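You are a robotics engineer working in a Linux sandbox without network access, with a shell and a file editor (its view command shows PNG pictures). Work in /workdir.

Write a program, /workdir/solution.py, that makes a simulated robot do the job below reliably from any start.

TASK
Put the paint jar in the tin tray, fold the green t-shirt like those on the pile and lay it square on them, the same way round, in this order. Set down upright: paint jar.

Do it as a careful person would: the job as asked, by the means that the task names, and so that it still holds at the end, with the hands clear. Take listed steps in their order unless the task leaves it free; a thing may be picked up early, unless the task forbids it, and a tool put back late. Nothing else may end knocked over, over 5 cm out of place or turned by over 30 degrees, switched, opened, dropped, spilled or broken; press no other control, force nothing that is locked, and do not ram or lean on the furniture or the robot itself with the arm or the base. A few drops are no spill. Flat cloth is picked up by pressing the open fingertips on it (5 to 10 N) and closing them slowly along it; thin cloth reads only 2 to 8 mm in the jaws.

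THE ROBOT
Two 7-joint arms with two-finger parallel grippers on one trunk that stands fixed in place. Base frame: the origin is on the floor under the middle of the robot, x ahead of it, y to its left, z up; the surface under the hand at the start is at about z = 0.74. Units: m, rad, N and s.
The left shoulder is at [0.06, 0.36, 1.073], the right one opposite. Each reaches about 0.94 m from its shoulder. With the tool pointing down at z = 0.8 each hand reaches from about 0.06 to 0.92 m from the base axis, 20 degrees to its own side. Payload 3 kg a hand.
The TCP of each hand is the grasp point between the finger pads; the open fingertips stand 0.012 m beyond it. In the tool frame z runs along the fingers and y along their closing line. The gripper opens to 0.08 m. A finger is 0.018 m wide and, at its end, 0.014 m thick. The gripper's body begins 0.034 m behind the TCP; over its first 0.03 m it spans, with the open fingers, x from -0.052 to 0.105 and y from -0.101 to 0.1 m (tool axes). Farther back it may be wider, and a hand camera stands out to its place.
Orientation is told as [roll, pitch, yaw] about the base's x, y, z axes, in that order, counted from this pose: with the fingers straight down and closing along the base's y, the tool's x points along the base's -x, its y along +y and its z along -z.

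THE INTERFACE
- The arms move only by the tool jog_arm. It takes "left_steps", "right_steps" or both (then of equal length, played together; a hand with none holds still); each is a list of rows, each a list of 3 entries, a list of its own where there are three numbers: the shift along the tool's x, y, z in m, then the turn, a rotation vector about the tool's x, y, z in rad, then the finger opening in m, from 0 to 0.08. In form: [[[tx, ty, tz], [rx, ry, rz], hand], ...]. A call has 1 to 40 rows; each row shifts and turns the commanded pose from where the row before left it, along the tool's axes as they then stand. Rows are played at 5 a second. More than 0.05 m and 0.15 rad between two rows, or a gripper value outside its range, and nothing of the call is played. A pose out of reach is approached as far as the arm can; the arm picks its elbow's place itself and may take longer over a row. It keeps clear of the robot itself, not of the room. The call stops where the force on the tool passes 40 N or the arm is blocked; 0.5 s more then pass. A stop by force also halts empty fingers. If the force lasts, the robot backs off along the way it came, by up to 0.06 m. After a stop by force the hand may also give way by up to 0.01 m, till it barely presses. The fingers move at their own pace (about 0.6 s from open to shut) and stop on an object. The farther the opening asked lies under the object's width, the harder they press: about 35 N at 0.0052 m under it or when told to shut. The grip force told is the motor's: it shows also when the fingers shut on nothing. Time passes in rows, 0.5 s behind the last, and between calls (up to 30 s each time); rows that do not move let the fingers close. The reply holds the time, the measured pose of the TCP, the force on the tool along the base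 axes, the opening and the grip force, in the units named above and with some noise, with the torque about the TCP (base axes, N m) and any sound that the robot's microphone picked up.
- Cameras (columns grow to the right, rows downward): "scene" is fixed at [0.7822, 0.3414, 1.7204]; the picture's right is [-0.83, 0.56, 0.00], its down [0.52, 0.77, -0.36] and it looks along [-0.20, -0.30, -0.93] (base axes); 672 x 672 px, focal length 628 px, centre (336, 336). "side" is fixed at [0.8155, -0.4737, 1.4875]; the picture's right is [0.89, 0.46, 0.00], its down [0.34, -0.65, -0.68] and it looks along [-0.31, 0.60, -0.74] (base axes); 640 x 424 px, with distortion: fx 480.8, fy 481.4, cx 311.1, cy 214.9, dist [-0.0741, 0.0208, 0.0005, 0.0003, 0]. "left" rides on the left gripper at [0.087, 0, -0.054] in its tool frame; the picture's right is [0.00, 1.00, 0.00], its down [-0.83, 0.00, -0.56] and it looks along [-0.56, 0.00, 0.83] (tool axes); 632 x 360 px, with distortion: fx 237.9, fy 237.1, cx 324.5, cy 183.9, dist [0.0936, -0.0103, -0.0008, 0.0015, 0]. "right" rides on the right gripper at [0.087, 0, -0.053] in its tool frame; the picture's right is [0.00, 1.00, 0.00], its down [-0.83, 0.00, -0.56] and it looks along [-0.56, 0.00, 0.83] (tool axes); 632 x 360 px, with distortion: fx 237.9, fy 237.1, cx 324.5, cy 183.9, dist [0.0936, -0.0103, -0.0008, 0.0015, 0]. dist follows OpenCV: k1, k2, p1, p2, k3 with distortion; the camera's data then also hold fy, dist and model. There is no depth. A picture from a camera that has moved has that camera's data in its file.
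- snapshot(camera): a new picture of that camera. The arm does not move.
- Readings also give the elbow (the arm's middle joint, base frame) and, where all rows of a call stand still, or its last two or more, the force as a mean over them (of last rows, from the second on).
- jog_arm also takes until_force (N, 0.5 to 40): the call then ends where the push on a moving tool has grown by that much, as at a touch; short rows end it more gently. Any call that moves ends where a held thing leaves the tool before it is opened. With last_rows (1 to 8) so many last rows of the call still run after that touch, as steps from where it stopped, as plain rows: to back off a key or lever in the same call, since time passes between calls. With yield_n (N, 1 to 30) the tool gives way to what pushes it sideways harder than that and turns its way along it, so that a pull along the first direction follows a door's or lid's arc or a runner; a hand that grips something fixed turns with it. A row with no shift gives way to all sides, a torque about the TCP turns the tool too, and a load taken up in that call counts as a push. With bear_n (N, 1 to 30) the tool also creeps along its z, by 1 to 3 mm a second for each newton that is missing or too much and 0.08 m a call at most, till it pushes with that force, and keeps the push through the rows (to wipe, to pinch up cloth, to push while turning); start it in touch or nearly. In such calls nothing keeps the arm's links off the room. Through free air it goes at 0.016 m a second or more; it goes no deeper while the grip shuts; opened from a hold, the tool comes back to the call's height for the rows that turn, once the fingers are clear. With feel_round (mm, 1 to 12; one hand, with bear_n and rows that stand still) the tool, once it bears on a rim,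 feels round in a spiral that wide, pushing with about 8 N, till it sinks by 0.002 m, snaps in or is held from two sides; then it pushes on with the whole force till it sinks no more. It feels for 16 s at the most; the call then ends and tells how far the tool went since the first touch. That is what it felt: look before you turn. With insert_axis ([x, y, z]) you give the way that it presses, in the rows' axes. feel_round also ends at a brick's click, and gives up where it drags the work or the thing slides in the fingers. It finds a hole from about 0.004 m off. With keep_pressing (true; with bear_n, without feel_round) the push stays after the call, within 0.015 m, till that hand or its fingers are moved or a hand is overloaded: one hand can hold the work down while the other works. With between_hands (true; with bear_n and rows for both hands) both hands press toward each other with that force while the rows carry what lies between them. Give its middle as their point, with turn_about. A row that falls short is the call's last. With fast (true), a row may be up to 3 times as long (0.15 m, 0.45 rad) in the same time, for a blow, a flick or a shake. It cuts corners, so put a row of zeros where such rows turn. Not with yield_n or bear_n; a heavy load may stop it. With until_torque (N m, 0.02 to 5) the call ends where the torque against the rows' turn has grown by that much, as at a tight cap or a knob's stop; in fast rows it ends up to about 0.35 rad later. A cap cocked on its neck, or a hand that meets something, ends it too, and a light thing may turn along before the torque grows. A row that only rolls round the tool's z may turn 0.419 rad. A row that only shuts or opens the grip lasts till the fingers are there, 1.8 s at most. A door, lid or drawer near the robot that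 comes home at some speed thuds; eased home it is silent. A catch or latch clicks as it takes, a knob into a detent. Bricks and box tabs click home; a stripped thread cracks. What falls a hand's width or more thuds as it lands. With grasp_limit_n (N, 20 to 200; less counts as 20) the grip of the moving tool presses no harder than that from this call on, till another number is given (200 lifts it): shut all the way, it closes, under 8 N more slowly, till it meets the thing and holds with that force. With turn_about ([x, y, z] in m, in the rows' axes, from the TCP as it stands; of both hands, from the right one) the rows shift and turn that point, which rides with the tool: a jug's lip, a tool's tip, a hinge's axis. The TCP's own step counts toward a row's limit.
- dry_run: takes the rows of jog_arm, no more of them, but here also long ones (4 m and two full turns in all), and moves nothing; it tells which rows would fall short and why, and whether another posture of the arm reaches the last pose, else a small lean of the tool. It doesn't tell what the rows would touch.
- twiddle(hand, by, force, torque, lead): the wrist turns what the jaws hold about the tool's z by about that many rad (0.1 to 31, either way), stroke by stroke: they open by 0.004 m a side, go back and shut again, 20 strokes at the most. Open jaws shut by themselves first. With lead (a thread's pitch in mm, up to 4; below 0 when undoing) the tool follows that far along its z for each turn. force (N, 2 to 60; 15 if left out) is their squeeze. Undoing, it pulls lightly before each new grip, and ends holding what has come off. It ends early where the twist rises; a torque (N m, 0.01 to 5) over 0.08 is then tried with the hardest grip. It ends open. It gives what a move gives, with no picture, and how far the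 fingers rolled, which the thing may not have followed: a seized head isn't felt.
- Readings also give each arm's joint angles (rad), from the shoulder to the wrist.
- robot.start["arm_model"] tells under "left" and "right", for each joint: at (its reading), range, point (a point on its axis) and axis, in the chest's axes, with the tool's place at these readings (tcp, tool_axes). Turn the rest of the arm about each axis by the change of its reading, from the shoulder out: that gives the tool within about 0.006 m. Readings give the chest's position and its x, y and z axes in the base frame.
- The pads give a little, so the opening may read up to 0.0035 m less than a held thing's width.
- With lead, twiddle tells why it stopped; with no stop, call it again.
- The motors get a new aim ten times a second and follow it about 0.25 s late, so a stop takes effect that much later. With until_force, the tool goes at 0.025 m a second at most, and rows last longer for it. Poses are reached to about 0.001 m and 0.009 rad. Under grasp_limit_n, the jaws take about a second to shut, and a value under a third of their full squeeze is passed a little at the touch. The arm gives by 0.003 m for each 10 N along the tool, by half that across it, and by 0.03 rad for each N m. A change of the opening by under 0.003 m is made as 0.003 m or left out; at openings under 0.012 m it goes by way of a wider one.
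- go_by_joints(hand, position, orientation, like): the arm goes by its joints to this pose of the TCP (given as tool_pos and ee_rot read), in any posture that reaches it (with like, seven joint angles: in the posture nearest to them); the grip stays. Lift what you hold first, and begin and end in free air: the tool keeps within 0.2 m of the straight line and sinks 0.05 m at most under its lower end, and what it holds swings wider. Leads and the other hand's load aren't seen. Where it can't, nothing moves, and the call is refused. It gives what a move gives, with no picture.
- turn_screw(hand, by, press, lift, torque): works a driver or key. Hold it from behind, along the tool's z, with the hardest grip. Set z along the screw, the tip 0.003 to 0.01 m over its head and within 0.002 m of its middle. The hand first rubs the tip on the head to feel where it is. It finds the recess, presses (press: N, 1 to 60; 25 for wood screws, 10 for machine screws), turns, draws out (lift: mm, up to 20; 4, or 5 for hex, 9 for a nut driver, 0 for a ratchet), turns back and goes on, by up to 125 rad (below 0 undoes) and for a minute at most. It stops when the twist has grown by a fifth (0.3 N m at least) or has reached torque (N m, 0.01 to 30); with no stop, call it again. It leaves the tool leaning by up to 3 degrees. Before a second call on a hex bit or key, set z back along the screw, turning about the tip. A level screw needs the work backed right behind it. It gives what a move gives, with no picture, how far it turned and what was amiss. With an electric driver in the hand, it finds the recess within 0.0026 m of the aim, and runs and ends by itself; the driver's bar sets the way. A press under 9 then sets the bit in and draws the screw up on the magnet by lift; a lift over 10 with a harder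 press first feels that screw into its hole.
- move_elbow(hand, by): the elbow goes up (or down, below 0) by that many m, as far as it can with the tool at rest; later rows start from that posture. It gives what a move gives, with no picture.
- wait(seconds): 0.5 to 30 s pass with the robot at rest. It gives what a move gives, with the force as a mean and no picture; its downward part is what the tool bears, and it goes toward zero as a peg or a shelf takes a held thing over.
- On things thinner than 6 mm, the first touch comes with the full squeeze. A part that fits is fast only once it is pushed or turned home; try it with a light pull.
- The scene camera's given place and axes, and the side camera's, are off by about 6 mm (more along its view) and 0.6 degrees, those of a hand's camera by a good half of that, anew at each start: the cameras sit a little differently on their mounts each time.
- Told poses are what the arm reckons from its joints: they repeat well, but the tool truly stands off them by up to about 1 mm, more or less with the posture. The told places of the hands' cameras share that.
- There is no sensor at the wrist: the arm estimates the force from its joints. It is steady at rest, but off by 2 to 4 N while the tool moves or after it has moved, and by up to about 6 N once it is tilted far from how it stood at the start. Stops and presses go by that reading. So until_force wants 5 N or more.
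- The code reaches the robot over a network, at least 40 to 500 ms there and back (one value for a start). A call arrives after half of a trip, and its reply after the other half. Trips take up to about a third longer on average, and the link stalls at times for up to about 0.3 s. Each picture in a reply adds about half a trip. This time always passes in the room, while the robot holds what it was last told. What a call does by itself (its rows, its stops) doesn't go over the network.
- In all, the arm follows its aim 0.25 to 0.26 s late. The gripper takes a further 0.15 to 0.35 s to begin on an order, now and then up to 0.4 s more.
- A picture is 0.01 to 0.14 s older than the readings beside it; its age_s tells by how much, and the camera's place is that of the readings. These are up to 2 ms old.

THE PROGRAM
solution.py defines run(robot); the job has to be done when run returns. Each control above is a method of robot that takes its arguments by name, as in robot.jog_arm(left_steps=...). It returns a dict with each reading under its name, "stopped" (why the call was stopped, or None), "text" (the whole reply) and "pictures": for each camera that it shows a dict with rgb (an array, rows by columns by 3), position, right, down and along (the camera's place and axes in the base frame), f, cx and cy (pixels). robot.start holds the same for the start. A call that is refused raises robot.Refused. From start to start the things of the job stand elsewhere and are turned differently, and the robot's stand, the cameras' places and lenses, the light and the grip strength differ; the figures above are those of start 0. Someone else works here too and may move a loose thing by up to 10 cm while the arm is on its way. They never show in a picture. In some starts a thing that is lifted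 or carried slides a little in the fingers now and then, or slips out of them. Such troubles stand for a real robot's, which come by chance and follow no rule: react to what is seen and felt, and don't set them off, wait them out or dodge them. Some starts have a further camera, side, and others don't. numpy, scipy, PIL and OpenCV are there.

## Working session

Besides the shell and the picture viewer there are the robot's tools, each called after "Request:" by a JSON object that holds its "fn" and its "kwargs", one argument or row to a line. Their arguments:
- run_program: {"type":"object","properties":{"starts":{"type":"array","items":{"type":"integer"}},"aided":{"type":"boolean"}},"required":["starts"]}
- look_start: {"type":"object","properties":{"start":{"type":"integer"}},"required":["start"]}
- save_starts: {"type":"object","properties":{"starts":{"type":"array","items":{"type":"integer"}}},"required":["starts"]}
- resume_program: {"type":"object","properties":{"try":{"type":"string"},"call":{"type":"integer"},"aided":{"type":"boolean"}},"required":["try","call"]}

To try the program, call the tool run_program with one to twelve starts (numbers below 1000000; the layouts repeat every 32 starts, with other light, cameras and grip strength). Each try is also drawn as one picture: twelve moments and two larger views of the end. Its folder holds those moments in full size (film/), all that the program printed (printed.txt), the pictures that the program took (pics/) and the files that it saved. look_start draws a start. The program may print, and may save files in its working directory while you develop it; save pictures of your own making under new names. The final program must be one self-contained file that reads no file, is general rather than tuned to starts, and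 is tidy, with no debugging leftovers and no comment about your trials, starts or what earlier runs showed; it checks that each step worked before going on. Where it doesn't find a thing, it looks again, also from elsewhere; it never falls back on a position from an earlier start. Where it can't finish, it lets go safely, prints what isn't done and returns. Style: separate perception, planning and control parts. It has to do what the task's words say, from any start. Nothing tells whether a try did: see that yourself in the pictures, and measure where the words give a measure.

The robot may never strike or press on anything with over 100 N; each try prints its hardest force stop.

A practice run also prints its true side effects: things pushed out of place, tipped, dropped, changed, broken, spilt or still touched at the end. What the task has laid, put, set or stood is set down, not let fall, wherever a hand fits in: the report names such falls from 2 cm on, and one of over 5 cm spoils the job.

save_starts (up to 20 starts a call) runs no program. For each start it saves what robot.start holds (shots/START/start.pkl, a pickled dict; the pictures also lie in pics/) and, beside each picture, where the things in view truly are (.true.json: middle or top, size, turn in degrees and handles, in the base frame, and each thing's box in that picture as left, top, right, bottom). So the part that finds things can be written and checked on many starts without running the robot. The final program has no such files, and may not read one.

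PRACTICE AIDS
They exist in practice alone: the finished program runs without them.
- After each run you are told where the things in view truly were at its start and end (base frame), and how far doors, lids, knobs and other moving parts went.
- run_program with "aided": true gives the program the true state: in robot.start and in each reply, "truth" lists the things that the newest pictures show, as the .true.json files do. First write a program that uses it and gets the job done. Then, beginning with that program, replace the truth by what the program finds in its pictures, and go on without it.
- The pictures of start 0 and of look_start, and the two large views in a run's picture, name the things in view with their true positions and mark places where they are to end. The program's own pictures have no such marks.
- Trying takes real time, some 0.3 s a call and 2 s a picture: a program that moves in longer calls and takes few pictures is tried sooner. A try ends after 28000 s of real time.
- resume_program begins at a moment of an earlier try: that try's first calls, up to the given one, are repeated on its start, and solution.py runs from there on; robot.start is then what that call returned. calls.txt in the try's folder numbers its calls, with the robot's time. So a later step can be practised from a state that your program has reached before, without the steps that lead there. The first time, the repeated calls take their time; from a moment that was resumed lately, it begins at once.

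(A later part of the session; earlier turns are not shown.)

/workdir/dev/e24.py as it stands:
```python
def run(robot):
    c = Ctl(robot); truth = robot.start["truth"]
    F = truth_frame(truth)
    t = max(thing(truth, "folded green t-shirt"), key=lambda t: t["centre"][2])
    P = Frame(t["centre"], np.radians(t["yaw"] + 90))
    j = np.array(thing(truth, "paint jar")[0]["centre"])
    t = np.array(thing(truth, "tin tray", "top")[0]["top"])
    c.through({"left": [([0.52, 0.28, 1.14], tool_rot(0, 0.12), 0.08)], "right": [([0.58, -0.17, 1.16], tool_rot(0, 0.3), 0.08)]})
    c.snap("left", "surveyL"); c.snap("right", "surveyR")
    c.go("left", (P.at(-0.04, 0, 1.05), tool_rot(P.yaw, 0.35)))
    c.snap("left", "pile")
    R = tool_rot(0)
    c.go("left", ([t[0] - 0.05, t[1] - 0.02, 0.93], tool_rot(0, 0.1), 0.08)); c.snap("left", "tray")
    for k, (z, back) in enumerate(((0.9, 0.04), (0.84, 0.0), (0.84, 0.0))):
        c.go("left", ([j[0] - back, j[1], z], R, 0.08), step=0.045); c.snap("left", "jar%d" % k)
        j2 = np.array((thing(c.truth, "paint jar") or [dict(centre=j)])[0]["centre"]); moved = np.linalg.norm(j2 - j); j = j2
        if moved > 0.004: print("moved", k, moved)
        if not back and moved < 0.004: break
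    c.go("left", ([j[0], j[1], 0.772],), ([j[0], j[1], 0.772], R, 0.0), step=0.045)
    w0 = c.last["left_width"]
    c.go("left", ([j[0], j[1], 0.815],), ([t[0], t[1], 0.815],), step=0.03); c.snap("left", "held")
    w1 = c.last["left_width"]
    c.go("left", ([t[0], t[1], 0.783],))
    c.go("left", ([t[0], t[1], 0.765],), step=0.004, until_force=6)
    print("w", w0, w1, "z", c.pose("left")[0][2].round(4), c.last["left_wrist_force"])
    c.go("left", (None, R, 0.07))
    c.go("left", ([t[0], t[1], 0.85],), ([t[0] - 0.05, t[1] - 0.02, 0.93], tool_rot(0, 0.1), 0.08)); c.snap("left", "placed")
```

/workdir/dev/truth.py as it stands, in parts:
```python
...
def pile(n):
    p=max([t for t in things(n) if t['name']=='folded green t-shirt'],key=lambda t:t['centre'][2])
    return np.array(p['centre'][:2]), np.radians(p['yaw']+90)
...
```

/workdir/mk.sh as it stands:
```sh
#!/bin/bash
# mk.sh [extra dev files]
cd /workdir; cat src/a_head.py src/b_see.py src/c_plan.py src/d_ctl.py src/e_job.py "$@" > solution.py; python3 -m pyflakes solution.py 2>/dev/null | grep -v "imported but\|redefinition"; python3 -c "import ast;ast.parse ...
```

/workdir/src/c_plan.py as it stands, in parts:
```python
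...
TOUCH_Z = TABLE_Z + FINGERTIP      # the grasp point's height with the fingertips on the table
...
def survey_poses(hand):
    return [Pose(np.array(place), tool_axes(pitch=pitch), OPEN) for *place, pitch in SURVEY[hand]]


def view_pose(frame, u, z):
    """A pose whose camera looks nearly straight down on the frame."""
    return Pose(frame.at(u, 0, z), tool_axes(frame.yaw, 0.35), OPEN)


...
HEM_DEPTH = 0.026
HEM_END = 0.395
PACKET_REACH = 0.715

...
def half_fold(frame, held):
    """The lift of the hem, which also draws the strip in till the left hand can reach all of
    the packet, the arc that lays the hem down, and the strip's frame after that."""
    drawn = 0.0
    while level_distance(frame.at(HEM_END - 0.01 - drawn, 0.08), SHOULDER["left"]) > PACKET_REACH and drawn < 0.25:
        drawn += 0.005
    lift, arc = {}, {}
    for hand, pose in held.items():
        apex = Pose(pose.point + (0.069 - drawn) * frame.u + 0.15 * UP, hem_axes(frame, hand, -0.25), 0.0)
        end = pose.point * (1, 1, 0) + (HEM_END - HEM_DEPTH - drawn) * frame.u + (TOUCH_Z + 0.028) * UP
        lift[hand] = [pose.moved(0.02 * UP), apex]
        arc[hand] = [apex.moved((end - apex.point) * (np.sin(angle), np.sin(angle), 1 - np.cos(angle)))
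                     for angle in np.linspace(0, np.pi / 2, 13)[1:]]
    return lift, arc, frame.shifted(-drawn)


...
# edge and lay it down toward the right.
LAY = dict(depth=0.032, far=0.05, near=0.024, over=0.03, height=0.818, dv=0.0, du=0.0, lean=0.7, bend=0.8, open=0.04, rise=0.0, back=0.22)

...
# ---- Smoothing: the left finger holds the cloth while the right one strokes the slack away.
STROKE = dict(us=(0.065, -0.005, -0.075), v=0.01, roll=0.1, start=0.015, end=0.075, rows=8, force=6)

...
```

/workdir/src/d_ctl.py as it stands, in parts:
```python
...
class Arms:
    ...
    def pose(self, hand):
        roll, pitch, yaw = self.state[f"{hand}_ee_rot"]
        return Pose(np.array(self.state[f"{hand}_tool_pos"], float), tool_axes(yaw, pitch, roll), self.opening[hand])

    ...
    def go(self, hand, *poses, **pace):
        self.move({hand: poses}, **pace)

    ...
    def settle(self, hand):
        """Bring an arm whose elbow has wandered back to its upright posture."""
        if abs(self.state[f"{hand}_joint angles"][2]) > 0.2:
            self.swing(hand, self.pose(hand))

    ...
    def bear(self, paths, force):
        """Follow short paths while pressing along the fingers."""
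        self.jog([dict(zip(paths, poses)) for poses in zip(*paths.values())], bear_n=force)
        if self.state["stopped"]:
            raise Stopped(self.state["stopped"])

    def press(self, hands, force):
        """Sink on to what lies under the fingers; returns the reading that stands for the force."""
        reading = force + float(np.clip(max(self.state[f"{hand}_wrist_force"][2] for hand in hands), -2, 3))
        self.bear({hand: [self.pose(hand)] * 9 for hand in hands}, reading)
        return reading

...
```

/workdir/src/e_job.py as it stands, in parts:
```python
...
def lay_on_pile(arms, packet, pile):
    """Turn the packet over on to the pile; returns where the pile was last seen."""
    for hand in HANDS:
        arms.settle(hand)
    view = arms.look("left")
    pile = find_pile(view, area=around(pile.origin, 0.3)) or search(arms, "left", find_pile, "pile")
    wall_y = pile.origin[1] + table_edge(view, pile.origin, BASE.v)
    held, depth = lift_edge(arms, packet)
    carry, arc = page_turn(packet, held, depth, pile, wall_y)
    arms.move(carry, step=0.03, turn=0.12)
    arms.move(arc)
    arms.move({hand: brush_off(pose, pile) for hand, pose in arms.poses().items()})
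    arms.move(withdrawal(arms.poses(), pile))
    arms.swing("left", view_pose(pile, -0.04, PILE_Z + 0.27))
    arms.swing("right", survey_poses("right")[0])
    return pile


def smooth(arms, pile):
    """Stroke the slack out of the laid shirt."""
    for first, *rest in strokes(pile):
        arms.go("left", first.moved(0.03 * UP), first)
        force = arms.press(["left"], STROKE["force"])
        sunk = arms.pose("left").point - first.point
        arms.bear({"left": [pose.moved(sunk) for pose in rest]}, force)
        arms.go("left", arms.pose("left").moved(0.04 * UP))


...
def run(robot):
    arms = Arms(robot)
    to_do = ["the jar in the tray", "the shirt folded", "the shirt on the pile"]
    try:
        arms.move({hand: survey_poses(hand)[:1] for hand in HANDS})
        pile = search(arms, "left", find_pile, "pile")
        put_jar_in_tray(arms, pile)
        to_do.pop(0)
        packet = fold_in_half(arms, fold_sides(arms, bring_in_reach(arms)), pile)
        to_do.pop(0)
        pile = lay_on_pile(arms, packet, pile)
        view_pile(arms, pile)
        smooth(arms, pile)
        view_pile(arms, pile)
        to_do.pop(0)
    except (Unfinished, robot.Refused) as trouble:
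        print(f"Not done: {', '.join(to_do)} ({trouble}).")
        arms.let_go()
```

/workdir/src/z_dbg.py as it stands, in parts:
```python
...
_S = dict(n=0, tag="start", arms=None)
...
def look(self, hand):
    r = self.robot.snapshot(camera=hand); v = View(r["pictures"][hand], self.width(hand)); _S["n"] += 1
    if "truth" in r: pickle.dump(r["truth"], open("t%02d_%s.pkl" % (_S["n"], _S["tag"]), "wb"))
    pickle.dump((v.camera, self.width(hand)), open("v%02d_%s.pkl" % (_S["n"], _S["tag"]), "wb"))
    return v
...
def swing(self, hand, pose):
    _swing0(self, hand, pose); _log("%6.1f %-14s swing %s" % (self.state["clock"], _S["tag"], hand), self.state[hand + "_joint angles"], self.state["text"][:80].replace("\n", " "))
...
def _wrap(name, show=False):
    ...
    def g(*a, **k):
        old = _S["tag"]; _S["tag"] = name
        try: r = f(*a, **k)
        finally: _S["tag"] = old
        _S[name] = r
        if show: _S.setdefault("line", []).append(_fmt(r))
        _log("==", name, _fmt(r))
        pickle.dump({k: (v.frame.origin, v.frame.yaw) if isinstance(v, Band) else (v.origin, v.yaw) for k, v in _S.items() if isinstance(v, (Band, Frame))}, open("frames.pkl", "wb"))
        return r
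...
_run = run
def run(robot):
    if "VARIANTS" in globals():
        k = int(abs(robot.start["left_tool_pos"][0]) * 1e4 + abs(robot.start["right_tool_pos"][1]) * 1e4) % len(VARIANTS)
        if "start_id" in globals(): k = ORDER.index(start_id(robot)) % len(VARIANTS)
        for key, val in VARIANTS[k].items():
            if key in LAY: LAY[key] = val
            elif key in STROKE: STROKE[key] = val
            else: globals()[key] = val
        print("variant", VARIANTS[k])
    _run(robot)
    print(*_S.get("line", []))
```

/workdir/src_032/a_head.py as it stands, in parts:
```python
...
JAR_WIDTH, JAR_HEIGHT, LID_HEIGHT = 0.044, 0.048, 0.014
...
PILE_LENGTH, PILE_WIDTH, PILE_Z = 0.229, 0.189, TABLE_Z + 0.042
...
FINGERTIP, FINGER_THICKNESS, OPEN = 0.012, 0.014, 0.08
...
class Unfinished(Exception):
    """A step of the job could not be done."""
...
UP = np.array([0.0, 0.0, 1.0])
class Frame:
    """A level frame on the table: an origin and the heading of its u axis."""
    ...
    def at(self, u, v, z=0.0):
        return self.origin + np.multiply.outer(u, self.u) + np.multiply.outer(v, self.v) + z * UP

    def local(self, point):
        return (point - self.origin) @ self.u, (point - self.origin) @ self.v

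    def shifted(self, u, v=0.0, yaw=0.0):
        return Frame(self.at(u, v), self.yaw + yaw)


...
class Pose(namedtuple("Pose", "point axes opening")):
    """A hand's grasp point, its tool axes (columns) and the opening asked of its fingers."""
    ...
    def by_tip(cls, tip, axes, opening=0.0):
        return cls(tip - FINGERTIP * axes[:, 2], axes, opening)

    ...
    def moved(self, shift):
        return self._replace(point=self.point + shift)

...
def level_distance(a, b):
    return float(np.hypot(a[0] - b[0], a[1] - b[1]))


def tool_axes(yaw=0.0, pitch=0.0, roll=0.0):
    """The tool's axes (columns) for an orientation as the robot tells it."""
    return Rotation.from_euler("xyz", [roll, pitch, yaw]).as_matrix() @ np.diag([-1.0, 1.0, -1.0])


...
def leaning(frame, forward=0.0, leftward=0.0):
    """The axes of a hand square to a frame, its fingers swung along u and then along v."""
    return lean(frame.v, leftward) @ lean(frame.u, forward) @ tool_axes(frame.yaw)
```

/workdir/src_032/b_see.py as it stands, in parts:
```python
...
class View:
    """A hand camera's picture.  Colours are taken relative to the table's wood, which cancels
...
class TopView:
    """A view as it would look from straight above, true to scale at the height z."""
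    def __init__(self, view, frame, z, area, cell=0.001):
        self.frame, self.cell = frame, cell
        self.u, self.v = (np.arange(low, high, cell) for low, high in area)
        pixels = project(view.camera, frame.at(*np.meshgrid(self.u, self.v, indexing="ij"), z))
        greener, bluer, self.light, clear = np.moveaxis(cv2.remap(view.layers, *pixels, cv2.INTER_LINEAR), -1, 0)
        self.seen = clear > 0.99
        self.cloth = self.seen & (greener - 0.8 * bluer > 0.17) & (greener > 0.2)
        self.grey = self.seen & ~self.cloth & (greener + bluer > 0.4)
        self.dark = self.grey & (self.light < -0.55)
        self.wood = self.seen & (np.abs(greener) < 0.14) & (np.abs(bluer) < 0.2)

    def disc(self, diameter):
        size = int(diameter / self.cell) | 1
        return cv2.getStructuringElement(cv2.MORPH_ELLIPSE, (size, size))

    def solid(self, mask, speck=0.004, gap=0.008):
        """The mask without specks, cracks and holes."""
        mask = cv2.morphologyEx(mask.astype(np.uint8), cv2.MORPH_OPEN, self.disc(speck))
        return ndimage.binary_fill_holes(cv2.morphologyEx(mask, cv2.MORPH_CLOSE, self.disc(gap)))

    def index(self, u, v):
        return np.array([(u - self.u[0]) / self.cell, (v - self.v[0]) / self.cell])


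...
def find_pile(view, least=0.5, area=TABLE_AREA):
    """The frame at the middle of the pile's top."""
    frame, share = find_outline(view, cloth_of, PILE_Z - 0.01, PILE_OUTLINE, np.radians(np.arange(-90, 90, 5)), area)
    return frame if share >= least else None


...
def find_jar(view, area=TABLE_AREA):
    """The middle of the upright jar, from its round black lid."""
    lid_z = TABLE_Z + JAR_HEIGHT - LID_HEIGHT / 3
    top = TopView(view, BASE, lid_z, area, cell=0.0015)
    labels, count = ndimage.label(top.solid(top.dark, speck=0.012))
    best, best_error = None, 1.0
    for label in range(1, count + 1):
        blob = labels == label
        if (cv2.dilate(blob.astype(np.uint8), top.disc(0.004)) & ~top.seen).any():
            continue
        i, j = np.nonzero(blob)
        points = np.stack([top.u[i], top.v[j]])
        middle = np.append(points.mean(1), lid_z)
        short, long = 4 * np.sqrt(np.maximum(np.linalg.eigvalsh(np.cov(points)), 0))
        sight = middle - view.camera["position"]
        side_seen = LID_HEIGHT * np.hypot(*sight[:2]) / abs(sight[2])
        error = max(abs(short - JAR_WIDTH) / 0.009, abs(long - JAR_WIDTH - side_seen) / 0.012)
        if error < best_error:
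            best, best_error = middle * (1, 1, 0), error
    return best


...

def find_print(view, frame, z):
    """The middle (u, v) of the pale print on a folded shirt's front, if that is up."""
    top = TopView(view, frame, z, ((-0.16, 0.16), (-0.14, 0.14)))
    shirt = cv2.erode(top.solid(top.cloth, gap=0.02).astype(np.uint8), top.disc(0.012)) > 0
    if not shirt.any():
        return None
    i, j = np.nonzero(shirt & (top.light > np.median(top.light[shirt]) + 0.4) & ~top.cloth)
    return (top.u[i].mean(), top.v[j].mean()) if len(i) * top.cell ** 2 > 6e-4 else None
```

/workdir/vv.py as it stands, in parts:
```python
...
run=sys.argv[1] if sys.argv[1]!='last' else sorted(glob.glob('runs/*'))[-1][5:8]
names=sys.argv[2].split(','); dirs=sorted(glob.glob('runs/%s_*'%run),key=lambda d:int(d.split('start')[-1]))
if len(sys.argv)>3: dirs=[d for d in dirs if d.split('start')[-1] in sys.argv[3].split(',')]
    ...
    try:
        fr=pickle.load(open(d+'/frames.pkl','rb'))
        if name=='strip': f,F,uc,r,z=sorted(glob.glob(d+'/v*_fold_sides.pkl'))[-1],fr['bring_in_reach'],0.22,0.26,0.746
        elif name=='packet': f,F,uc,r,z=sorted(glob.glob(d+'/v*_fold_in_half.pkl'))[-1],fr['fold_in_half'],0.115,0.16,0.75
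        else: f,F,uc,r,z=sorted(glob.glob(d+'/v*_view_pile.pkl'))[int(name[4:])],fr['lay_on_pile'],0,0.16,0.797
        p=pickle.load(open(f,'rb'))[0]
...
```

View /workdir/tmp/a.png

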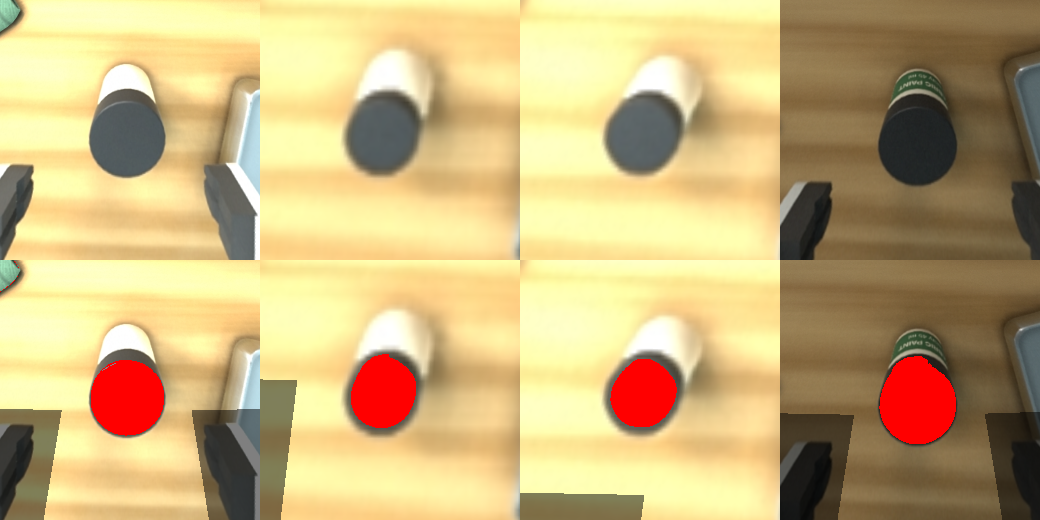

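```bash
cd /workdir && python3 - <<'EOF'
def sub(path, old, new):
    s=open(path).read(); assert s.count(old)==1,(path,old,s.count(old)); open(path,'w').write(s.replace(old,new))
B='/workdir/src/b_see.py'
sub(B,'self.dark = self.grey & (self.light < -0.55)','self.dark = self.seen & ~self.cloth & (greener + bluer > 0.2) & (self.light < -0.5)')
sub(B,'''        side_seen = LID_HEIGHT * np.hypot(*sight[:2]) / abs(sight[2])
        error = max(abs(short - JAR_WIDTH) / 0.009, abs(long - JAR_WIDTH - side_seen) / 0.012)
''','''        rim = LID_HEIGHT / 2 * np.hypot(*sight[:2]) / abs(sight[2])
        error = max(abs(short - JAR_WIDTH) / 0.01, abs(long - JAR_WIDTH - rim) / (0.009 + rim))
''')
EOF
cat > tj.py <<'EOF'
import pickle,glob,cv2,numpy as np,sys
exec(open('src/a_head.py').read()+open('src/b_see.py').read())
sys.path.insert(0,'dev'); import truth
E=[]
for f in sorted(glob.glob('runs/03[24]*/v0[1-5]*.pkl')+glob.glob('runs/034_start12/v0[6-9]*.pkl')):
    n=int(f.split('/')[1].split('start')[1]); v=View(*pickle.load(open(f,'rb'))); j=find_jar(v)
    e=None if j is None else level_distance(j,truth.jar(n))
    if e is None or e>0.009: print(f,e)
    else: E.append(e)
print(len(E),np.mean(E),np.max(E))
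EOF
python3 tj.py; for s in 9 3 5; do grep -E "^ *[0-9.]+ (lift_edge|lay_on_pile)" runs/034_start$s/log.txt | grep -v swing| sed -n 4,7p | cut -c1-190; done
```

```text
runs/034_start17/v05_grip_jar.pkl None
runs/034_start29/v05_grip_jar.pkl None
122 0.0038804010528019433 0.008597037032805286
 140.4 lift_edge      n4  {'bear_n': 8.7} gap 0.003 l [ 0.687 -0.024  0.761] w0.0074 F[0 5 8] r [ 0.538 -0.046  0.761] w0.0055 F[0 2 5] el 0.23 q 0.4 0.2 0.1 0.9 | 0.5 0.0 -1.2 0.4 | 
 143.1 lift_edge      n5   gap 0.005 l [ 0.693 -0.073  0.842] w0.0074 F[2 1 0] r [ 0.545 -0.097  0.843] w0.0051 F[ 0  0 -1] el 0.22 q 0.4 0.2 0.1 1.1 | 0.3 0.1 -0.9 0.2 | 
 150.3 lay_on_pile    n25  gap 0.005 l [0.522 0.478 0.977] w0.0074 F[-4  1  0] r [0.369 0.442 0.978] w0.0051 F[ 1  0 -2] el 0.38 q -0.1 -0.2 -0.0 1.2 | 1.0 0.3 -0.6 0.2 | 
 154.2 lay_on_pile    n15  gap 0.002 l [0.555 0.311 0.827] w0.0070 F[-2  3  2] r [0.398 0.287 0.829] w0.0051 F[ 1  0 -1] el 0.29 q 0.3 -0.0 -0.4 1.3 | 0.9 0.2 -0.8 0.3 | 
  98.2 lift_edge      n4  {'bear_n': 7.4} gap 0.003 l [ 0.597 -0.145  0.761] w0.0088 F[-1  1  7] r [ 0.448 -0.164  0.762] w0.0064 F[0 3 5] el 0.19 q 0.5 0.3 0.1 0.8 | -0.0 0.4 -1.8 0.4 | 
 100.8 lift_edge      n5   gap 0.005 l [ 0.603 -0.194  0.842] w0.0081 F[ 0 -1  0] r [ 0.455 -0.216  0.844] w0.0062 F[0 2 0] el 0.17 q 0.6 0.3 0.1 1.1 | -0.2 0.3 -1.6 0.1 | 
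 108.9 lay_on_pile    n29  gap 0.005 l [0.604 0.451 0.982] w0.0080 F[-1 -1  0] r [0.449 0.47  0.984] w0.0060 F[ 1 -2  0] el 0.37 q 0.0 -0.1 -0.3 1.2 | 1.2 -0.2 -0.3 0.2 | 
 113.6 lay_on_pile    n16  gap 0.001 l [0.575 0.278 0.827] w0.0079 F[ 0 -1  0] r [0.419 0.306 0.829] w0.0060 F[ 1 -1  3] el 0.28 q 0.4 -0.0 -0.6 1.2 | 1.3 -0.3 -0.2 0.3 | 
  94.3 lift_edge      n4  {'bear_n': 8.9} gap 0.004 l [ 0.66  -0.077  0.757] w0.0075 F[-2  3  5] r [ 0.511 -0.057  0.761] w0.0067 F[0 2 6] el 0.21 q 0.4 0.2 0.1 1.0 | 0.4 0.2 -1.2 0.5 | 
  96.0 lift_edge      n5   gap 0.003 l [ 0.654 -0.128  0.84 ] w0.0075 F[-1  0  1] r [ 0.505 -0.111  0.844] w0.0065 F[1 0 0] el 0.19 q 0.5 0.2 0.1 1.2 | 0.2 0.2 -1.1 0.3 | 
 101.6 lay_on_pile    n24  gap 0.003 l [0.612 0.427 0.988] w0.0070 F[-3  1  1] r [0.459 0.39  0.986] w0.0060 F[-1  0  1] el 0.37 q -0.0 -0.1 -0.0 1.3 | 0.9 0.3 -0.5 0.2 | 
 105.2 lay_on_pile    n15  gap 0.002 l [0.646 0.25  0.827] w0.0067 F[-1 -1  3] r [0.49  0.226 0.828] w0.0060 F[ 0 -2  2] el 0.26 q 0.4 -0.1 -0.3 1.5 | 0.7 0.2 -0.6 0.2 | 
```

```bash
cd /workdir && ls runs/034_start9/film; grep -c . runs/034_start17/log.txt; for s in 17 29; do cut -c1-110 runs/034_start$s/log.txt | sed -n 2,9p; done; python3 - <<'EOF'
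import pickle,glob,cv2,numpy as np
ims=[pickle.load(open('runs/034_start%d/v05_grip_jar.pkl'%n,'rb'))[0]['rgb'][...,::-1] for n in (17,29)]
cv2.imwrite('tmp/a.png',np.hstack(ims))
EOF
```

```text
00_0s.png
01_14s.png
02_34s.png
03_47s.png
04_66s.png
05_77s.png
06_98s.png
07_110s.png
08_136s.png
09_154s.png
10_184s.png
11_195s.png
78
   5.0 grip_jar       n7   gap 0.003 l [0.592 0.179 0.9  ] w0.0799 F[0 0 0] el 0.32 q 0.2 0.2 -0.1 0.7 | 
   6.6 grip_jar       n3   gap 0.001 l [0.624 0.18  0.815] w0.0799 F[0 0 0] el 0.31 q 0.2 0.1 -0.1 0.6 | 
== grip_jar 
   9.1 put_jar_in_tray n7   gap 0.001 l [0.624 0.181 0.899] w0.0799 F[ 1  1 -1] el 0.32 q 0.2 0.1 -0.1 0.7 | 
  11.2 put_jar_in_tray n7   gap 0.002 l [0.519 0.28  1.161] w0.0799 F[1 0 0] el 0.35 q 0.1 0.1 0.0 1.5 | 
  14.5 grip_jar       n9   gap 0.003 l [0.59  0.202 0.899] w0.0799 F[1 1 0] el 0.32 q 0.2 0.1 -0.1 0.7 | 
  16.1 grip_jar       n3   gap 0.001 l [0.601 0.237 0.816] w0.0799 F[0 0 1] el 0.33 q 0.1 0.1 -0.1 0.5 | 
  17.3 grip_jar       n1   gap 0.001 l [0.601 0.238 0.806] w0.0799 F[0 0 0] el 0.33 q 0.1 0.1 -0.1 0.5 | 
   6.3 grip_jar       n8   gap 0.003 l [0.698 0.193 0.899] w0.0801 F[0 1 1] el 0.31 q 0.2 0.1 -0.1 0.9 | 
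   8.3 grip_jar       n2   gap 0.001 l [0.729 0.194 0.815] w0.0801 F[0 0 0] el 0.30 q 0.2 0.1 -0.1 0.8 | 
== grip_jar 
  11.2 put_jar_in_tray n7   gap 0.001 l [0.728 0.194 0.9  ] w0.0801 F[-1  1 -1] el 0.31 q 0.2 0.1 -0.1 0.9 | 
  13.7 put_jar_in_tray n8   gap 0.001 l [0.52 0.28 1.16] w0.0801 F[0 0 0] el 0.35 q 0.1 0.1 0.0 1.5 | 
  17.9 grip_jar       n9   gap 0.003 l [0.761 0.141 0.898] w0.0801 F[1 1 0] el 0.29 q 0.2 0.1 -0.1 1.0 | 
  19.9 grip_jar       n2   gap 0.001 l [0.79  0.142 0.816] w0.0801 F[0 0 0] el 0.28 q 0.2 0.1 -0.1 1.0 | 
  21.6 grip_jar       n1   gap 0.001 l [0.79  0.142 0.806] w0.0801 F[ 0 -1  0] el 0.28 q 0.2 0.1 -0.1 0.9 | 
```

View /workdir/tmp/a.png

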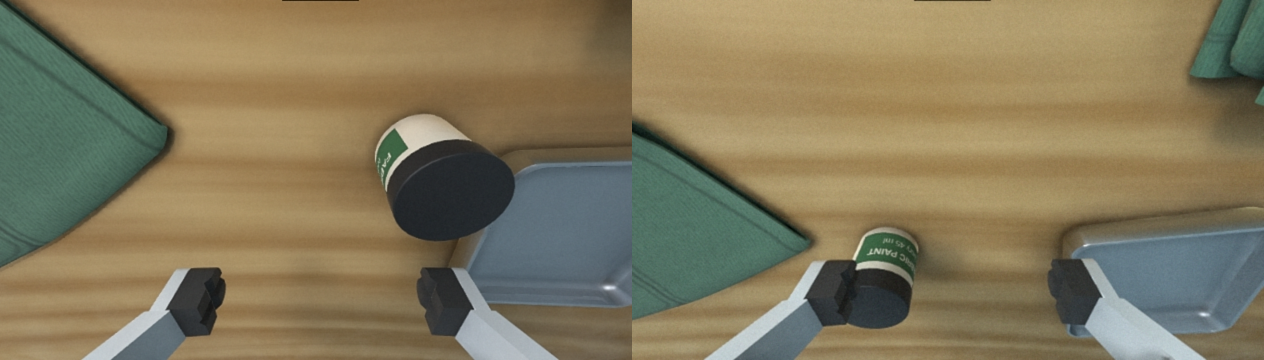

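```bash
cd /workdir && python3 - <<'EOF'
B='/workdir/src/b_see.py'
s=open(B).read(); i=s.index('def find_print')
s=s[:i]+'''def find_print(view, frame, z):
    """The frame at the tip of the pale print on a folded shirt's front, if that is up."""
    top = TopView(view, frame, z, ((-0.16, 0.16), (-0.14, 0.14)))
    shirt = cv2.erode(top.solid(top.cloth, gap=0.03).astype(np.uint8), top.disc(0.012)) > 0
    if not shirt.any():
        return None
    plain, palest = np.percentile(top.light[shirt], (50, 99))
    pale = shirt & ~top.cloth & (top.light > (plain + palest) / 2)
    labels, count = ndimage.label(top.solid(pale, speck=0.0, gap=0.012))
    if palest - plain < 0.2 or not count:
        return None
    i, j = np.nonzero(labels == np.bincount(labels[labels > 0]).argmax())
    if len(i) * top.cell ** 2 < 0.0015:
        return None
    rows = np.unique(i)
    rows = rows[rows > rows.max() - 0.085 / top.cell]
    slope, offset = np.polyfit(top.u[rows] - top.u[rows[-1]], [top.v[j[i == row]].mean() for row in rows], 1)
    return frame.shifted(top.u[rows[-1]], offset, np.arctan(slope))


'''
open(B,'w').write(s)
EOF
cat > tt.py <<'EOF'
import sys, pickle, numpy as np, glob
exec(open('src/a_head.py').read()+open('src/b_see.py').read())
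run=sys.argv[1] if sys.argv[1]!='last' else sorted(glob.glob('runs/*'))[-1][5:8]
which=sys.argv[2] if len(sys.argv)>2 else 'all'
def things(f):
    T=pickle.load(open(f,'rb')); return T['things'] if isinstance(T,dict) else T
for d in sorted(glob.glob('runs/%s_*'%run),key=lambda d:int(d.split('start')[-1])):
    n=int(d.split('start')[-1]); P=None
    try: Q=Frame(*pickle.load(open(d+'/frames.pkl','rb'))['lay_on_pile'])
    except Exception: continue
    for f in sorted(glob.glob(d+'/t*_lay_on_pile.pkl'))[:1]:
        p=max([t for t in things(f) if t['name']=='folded green t-shirt'],key=lambda t:t['centre'][2]); P=Frame(p['centre'],np.radians(p['yaw']+90))
    fs=sorted(glob.glob(d+'/v*_view_pile.pkl'))
    if which=='ref': fs=sorted(glob.glob(d+'/v*_lay_on_pile.pkl'))[:1]
    elif which!='all': fs=[fs[int(k)] for k in which.split(',')] if fs else []
    for f in fs:
        v=View(*pickle.load(open(f,'rb'))); pr=find_print(v,Q,PILE_Z+(0.022 if which!='ref' else 0))
        out=["%3d"%n]
        if pr is None: out.append('no print')
        else: out.append("print %3.0f,%3.0f %4.1f"%(*(1000*np.array(Q.local(pr.origin))),np.degrees(pr.yaw-Q.yaw)))
        if which=='ref' and P: out.append("seen pile %3.0f,%3.0f %4.1f"%(*(1000*np.array(P.local(Q.origin))),np.degrees(Q.yaw-P.yaw)))
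        elif P:
          for s in [t for t in things(f.replace('/v','/t')) if t['name']=='green t-shirt'][:1]:
            L=lambda p:"%d,%d"%tuple(1000*np.array(P.local(np.array(p))))
            C=np.array([P.local(np.array(c)) for c in s['corners']])*1000
            out+=['c',L(s['centre']),'neck',L(s['neck']),'top %d'%(1000*(s['top_z']-0.782)),'u %d..%d v %d..%d'%(C[:,0].min(),C[:,0].max(),C[:,1].min(),C[:,1].max())]
        print(*out)
EOF
python3 tt.py 034 ref; python3 tt.py 034
```

```text
  0 print   7, -7 -8.8 seen pile   3,  3  0.6
  1 print   7, -7 -8.5 seen pile  -0, -3  0.0
  2 print   7, -7 -8.9 seen pile  -4, -3  0.6
  3 print   7, -7 -8.6 seen pile  -2,  1 -0.2
  5 print   7, -7 -8.8 seen pile  -5, -5 -0.1
  7 print   7, -6 -8.5 seen pile  -1, -3  0.6
  9 print   7, -7 -8.3 seen pile  -5, -2 -0.7
 13 print   7, -7 -9.2 seen pile  -1, -0 -0.1
 17 print   7, -7 -8.6 seen pile   4, -0  0.9
 22 print   7, -7 -8.9 seen pile   1,  1 -0.2
 29 print   6, -7 -8.8 seen pile   4, -4  0.2
  0 print   3,  2 -4.6 c -8,-4 neck 98,6 top 41 u -100..100 v -107..97
  0 print   1,-21 -8.6 c -9,-14 neck 96,-11 top 33 u -98..106 v -119..85
  1 print   2, -9 -1.2 c -17,-5 neck 95,4 top 37 u -105..87 v -117..97
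  1 print -23,-23 -2.6 c -20,-12 neck 48,-12 top 51 u -104..89 v -116..82
  2 print   8,-10 -6.0 c -11,-14 neck 99,0 top 39 u -112..91 v -123..90
  2 print   9,-20 -5.1 c -10,-18 neck 101,-5 top 31 u -113..93 v -113..87
  3 no print c -20,4 neck 85,34 top 44 u -112..93 v -91..88
  3 no print c -20,0 neck 86,23 top 42 u -114..94 v -97..85
  5 no print c -22,-12 neck 82,9 top 41 u -111..87 v -123..89
  5 no print c -23,-25 neck 80,-18 top 35 u -119..89 v -130..80
  7 print   6, -3  5.3 c -20,-6 neck 92,15 top 40 u -122..75 v -106..101
  7 print -55,-38 -15.8 c -32,-16 neck 8,-16 top 59 u -122..78 v -115..66
  9 print   2,  7 -2.8 c -25,-1 neck 81,25 top 50 u -119..77 v -90..92
  9 print   0,-16 -2.7 c -24,-10 neck 81,8 top 40 u -113..77 v -102..76
 13 print   8,  0 -5.2 c -16,0 neck 95,15 top 38 u -109..89 v -94..94
 13 print   3,-17 -8.6 c -16,-8 neck 94,-7 top 37 u -108..84 v -102..86
 17 print  17, -5 -0.4 c -8,-5 neck 105,6 top 37 u -100..104 v -86..96
 17 print  16,-20 -4.5 c -8,-11 neck 106,-1 top 34 u -105..103 v -101..90
 22 print  11, -1 -2.1 c -9,-2 neck 96,11 top 40 u -100..96 v -98..95
 22 print   6,-25 -9.0 c -10,-12 neck 92,-12 top 35 u -104..100 v -103..80
 29 print   5,  3 -11.4 c -5,0 neck 101,5 top 46 u -100..106 v -108..93
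 29 print   7,-22 -13.0 c -5,-12 neck 96,-19 top 31 u -110..109 v -111..82
```

```bash
cd /workdir && python3 - <<'EOF'
B='/workdir/src/b_see.py'
s=open(B).read(); i=s.index('def find_print')
s=s[:i]+'''def find_print(view, frame, z):
    """The frame at the tip of the pale print on a folded shirt's front, if that is up."""
    top = TopView(view, frame, z, ((-0.11, 0.09), (-0.09, 0.09)))
    if top.cloth.mean() < 0.3:
        return None
    plain, palest = np.median(top.light[top.cloth]), np.percentile(top.light[top.cloth | top.grey], 99)
    pale = (top.cloth | top.grey) & (top.light > (plain + palest) / 2)
    labels, count = ndimage.label(top.solid(pale, speck=0.0, gap=0.012))
    if palest - plain < 0.2 or not count:
        return None
    i, j = np.nonzero(labels == np.bincount(labels[labels > 0]).argmax())
    if len(i) * top.cell ** 2 < 0.0015:
        return None
    rows = np.unique(i)
    rows = rows[rows > rows.max() - 0.085 / top.cell]
    slope, offset = np.polyfit(top.u[rows] - top.u[rows[-1]], [top.v[j[i == row]].mean() for row in rows], 1)
    return frame.shifted(top.u[rows[-1]], offset, np.arctan(slope))


'''
open(B,'w').write(s)
EOF
python3 tt.py 034 ref | cut -c1-24 | tr '\n' ';'; echo; python3 tt.py 034 | grep -E "^  [35]|no"; python3 - <<'EOF'
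import pickle,numpy as np
exec(open('/workdir/src/a_head.py').read()+open('/workdir/src/b_see.py').read())
v=View(*pickle.load(open('/workdir/runs/034_start12/v01_start.pkl','rb'))); P=find_pile(v); p=find_print(v,P,PILE_Z); print(P.local(p.origin),np.degrees(p.yaw-P.yaw))
EOF
```

```text
  0 print   7, -7 -9.0 s;  1 print   7, -7 -8.8 s;  2 print   7, -7 -8.8 s;  3 print   7, -7 -8.8 s;  5 print   7, -7 -8.8 s;  7 print   7, -6 -8.4 s;  9 print   7, -7 -8.3 s; 13 print   7, -7 -8.7 s; 17 print   7, -7 -8.5 s; 22 print   7, -7 -8.8 s; 29 print   6, -7 -8.8 s;
  3 print   0, 11 -5.0 c -20,4 neck 85,34 top 44 u -112..93 v -91..88
  3 print  -4,  4 -0.8 c -20,0 neck 86,23 top 42 u -114..94 v -97..85
  5 print  -6, -6 -5.8 c -22,-12 neck 82,9 top 41 u -111..87 v -123..89
  5 print  -9,-28 -8.5 c -23,-25 neck 80,-18 top 35 u -119..89 v -130..80
(np.float64(0.009000000000000091), np.float64(-0.00657482900136791)) -9.186653741969133
```

```bash
cd /workdir && cat > tc.py <<'EOF'
import sys, pickle, numpy as np, glob
exec(open('src/a_head.py').read())
run=sys.argv[1]
def things(f):
    T=pickle.load(open(f,'rb')); return T['things'] if isinstance(T,dict) else T
for d in sorted(glob.glob('runs/%s_*'%run),key=lambda d:int(d.split('start')[-1])):
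  try:
    fr=pickle.load(open(d+'/frames.pkl','rb')); out=[d.split('start')[-1].rjust(3)]
    for tag,key,k in (('fold_sides','fold_sides',-1),('fold_in_half','fold_in_half',-1),('view_pile','lay_on_pile',0)):
        s=[t for t in things(sorted(glob.glob(d+'/t*_%s.pkl'%tag))[k]) if t['name']=='green t-shirt'][0]; F=Frame(*fr[key])
        out+=['|']+["%4d,%4d,%2d"%(*(1000*np.array(F.local(np.array(c)))),1000*(c[2]-(0.74 if k else 0.782))) for c in s['own_corners'][:2]]+['t%d'%(1000*(s['top_z']-(0.74 if k else 0.782)))]
    print(*out)
  except Exception as e: pass
EOF
python3 tc.py 034; python3 vv.py 034 strip,packet 1,2,5,3
```

```text
  0 |    0, -67, 7    3,  80,10 t33 |  192, -52,19  181,  78,30 t40 |  105,  64, 1   80,-102, 6 t41
  1 |    9, -79, 7    8,  77, 6 t36 |  195, -60,29  181,  81,28 t46 |   90,  73, 1   79, -96, 6 t37
  2 |   -1, -75, 8    4,  88, 6 t36 |  197, -56,26  189,  77,28 t38 |  102,  65, 3   84,-105,-1 t39
  3 |    3, -73, 7    9,  82,11 t32 |  195, -62,23  179,  70,29 t39 |   83,  47, 1   75, -77, 8 t44
  5 |   -4, -82, 8   -2,  83, 6 t29 |  188, -59,27  164,  77,25 t49 |  100,  69, 1   65, -95, 9 t41
  7 |    7, -69, 7   12,  83,11 t36 |  188, -60,27  163,  72,28 t42 |   77,  72, 1   62, -83, 8 t40
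  9 |    7, -84, 9    5,  75, 7 t40 |  182, -73,30  187,  68,26 t42 |   81,  29, 1   82, -68, 5 t50
 13 |   12, -80, 8   11,  72, 6 t36 |  189, -66,25  192,  59,19 t41 |   82,  39, 1   78, -66, 6 t38
 17 |    7, -72, 7   13,  82,12 t38 |  184, -60,30  175,  65,29 t47 |   78,  54, 1   66, -87, 7 t37
 22 |    6, -69, 7   14,  81,11 t38 |  193, -61,24  175,  73,24 t46 |   98,  70, 1   68, -80,11 t40
 29 |    4, -79, 7    6,  75, 6 t39 |  185, -64,27  186,  75,26 t44 |  111,  67,-1   82, -78, 7 t46
```

View /workdir/tmp/a.png

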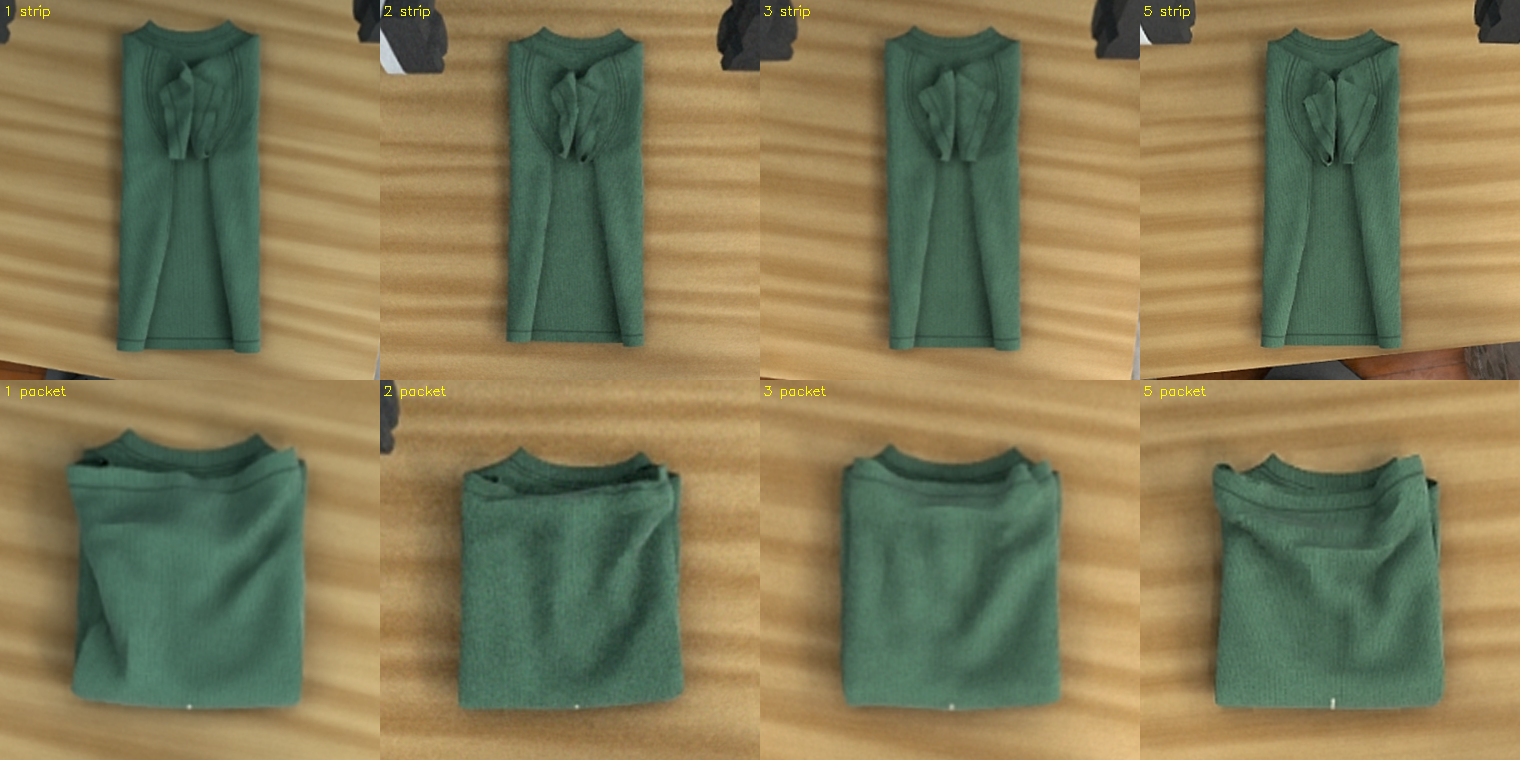

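```bash
cd /workdir && cat > ed.py <<'EOF'
A,B,C,D,E,Z=['/workdir/src/%s.py'%n for n in('a_head','b_see','c_plan','d_ctl','e_job','z_dbg')]
def sub(path, old, new):
    s=open(path).read(); assert s.count(old)==1,(path,old,s.count(old)); open(path,'w').write(s.replace(old,new))
def between(path, start, stop, new):
    s=open(path).read(); i=s.index(start); j=s.index(stop,i) if stop else len(s); open(path,'w').write(s[:i]+new+s[j:])
EOF
python3 - <<'EOF'
exec(open('/workdir/ed.py').read())
sub(C,'HEM_END = 0.395\n','HEM_END, HEM_ASIDE = 0.395, -0.01\n')
sub(C,'end = pose.point * (1, 1, 0) + (HEM_END - HEM_DEPTH - drawn) * frame.u + (TOUCH_Z + 0.028) * UP','end = Frame(pose.point, frame.yaw).at(HEM_END - HEM_DEPTH - drawn, HEM_ASIDE, TOUCH_Z + 0.028)')
sub(C,'over=0.03, height=0.818, dv=0.0, du=0.0','over=0.038, height=0.818, dv=0.007, du=0.003')
between(C,'STROKE = dict',None,'''STROKE = dict(places=((0.015, 0.012, 0.4), (-0.025, 0.012, 0.0), (-0.075, 0.012, -0.15)), roll=0.1, start=0.015, end=0.075, rows=8, force=6)
LAID_Z = PILE_Z + 0.022


def strokes(pile):
    """For each stroke, the poses of a hand that opens with its left finger at rest."""
    paths = []
    for place in STROKE["places"]:
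        anchor = pile.shifted(*place)
        axes = leaning(anchor, 0.0, -STROKE["roll"])
        paths.append([Pose.by_tip(anchor.at(0, 0, LAID_Z + 0.006) - axes[:, 1] * (opening + FINGER_THICKNESS) / 2, axes, opening)
                      for opening in np.linspace(STROKE["start"], STROKE["end"], STROKE["rows"] + 1)])
    return paths


def squaring(pile, model, found):
    """The slide of the laid shirt's upper half that brings its print over the pile's, if any."""
    forward, leftward = np.subtract(pile.local(model.at(0.02, 0)), pile.local(found.at(0.02, 0)))
    shift = np.clip(forward, 0.0, 0.02) * pile.u + np.clip(leftward, -0.03, 0.03) * pile.v
    if np.linalg.norm(shift) < 0.009:
        return None
    first = Pose.by_tip(pile.at(0.01 - max(forward, 0.0), 0.015 * np.sign(leftward), LAID_Z + 0.006), tool_axes(pile.yaw), 0.07)
    return [first.moved(share * shift) for share in np.linspace(0, 1, 6)]


''')
between(E,'def smooth(arms','def run(','''def wipe(arms, path):
    """Press the left fingertips on the laid shirt and follow a short path."""
    arms.go("left", path[0].moved(0.03 * UP), path[0])
    force = arms.press(["left"], STROKE["force"])
    sunk = arms.pose("left").point - path[0].point
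    arms.bear({"left": [pose.moved(sunk) for pose in path[1:]]}, force)
    arms.go("left", arms.pose("left").moved(0.04 * UP))


def view_pile(arms, pile):
    arms.go("left", view_pose(pile, -0.04, PILE_Z + 0.27))
    arms.settle("left")
    return arms.look("left")


def smooth(arms, pile, model):
    """Stroke the slack out of the laid shirt and square it with the pile."""
    view_pile(arms, pile)
    for path in strokes(pile):
        wipe(arms, path)
    for tries_left in (2, 1, 0):
        found = find_print(view_pile(arms, pile), pile, LAID_Z)
        if found is None:
            raise Unfinished("the shirt's front is not up")
        path = squaring(pile, model, found)
        if path is None or not tries_left:
            return
        wipe(arms, path)


''')
sub(E,'''        pile = lay_on_pile(arms, packet, pile)
        view_pile(arms, pile)
        smooth(arms, pile)
        view_pile(arms, pile)
''','''        smooth(arms, *lay_on_pile(arms, packet, pile))
''')
sub(E,'''    arms.swing("right", survey_poses("right")[0])
    return pile
''','''    arms.swing("right", survey_poses("right")[0])
    return pile, find_print(view, pile, PILE_Z)
''')
sub(Z,'        _S[name] = r\n','        _S[name] = r[0] if name == "lay_on_pile" else r\n')
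EOF
cat > dev/t.py <<'EOF'
ORDER = [12, 1, 7, 9, 4, 6, 10, 11, 14, 16, 19, 26]
VARIANTS = [dict(roll=0.1), dict(roll=0.2)]
EOF
./mk.sh src/z_dbg.py dev/ids.py dev/t.py
```

```text
(no output)
```

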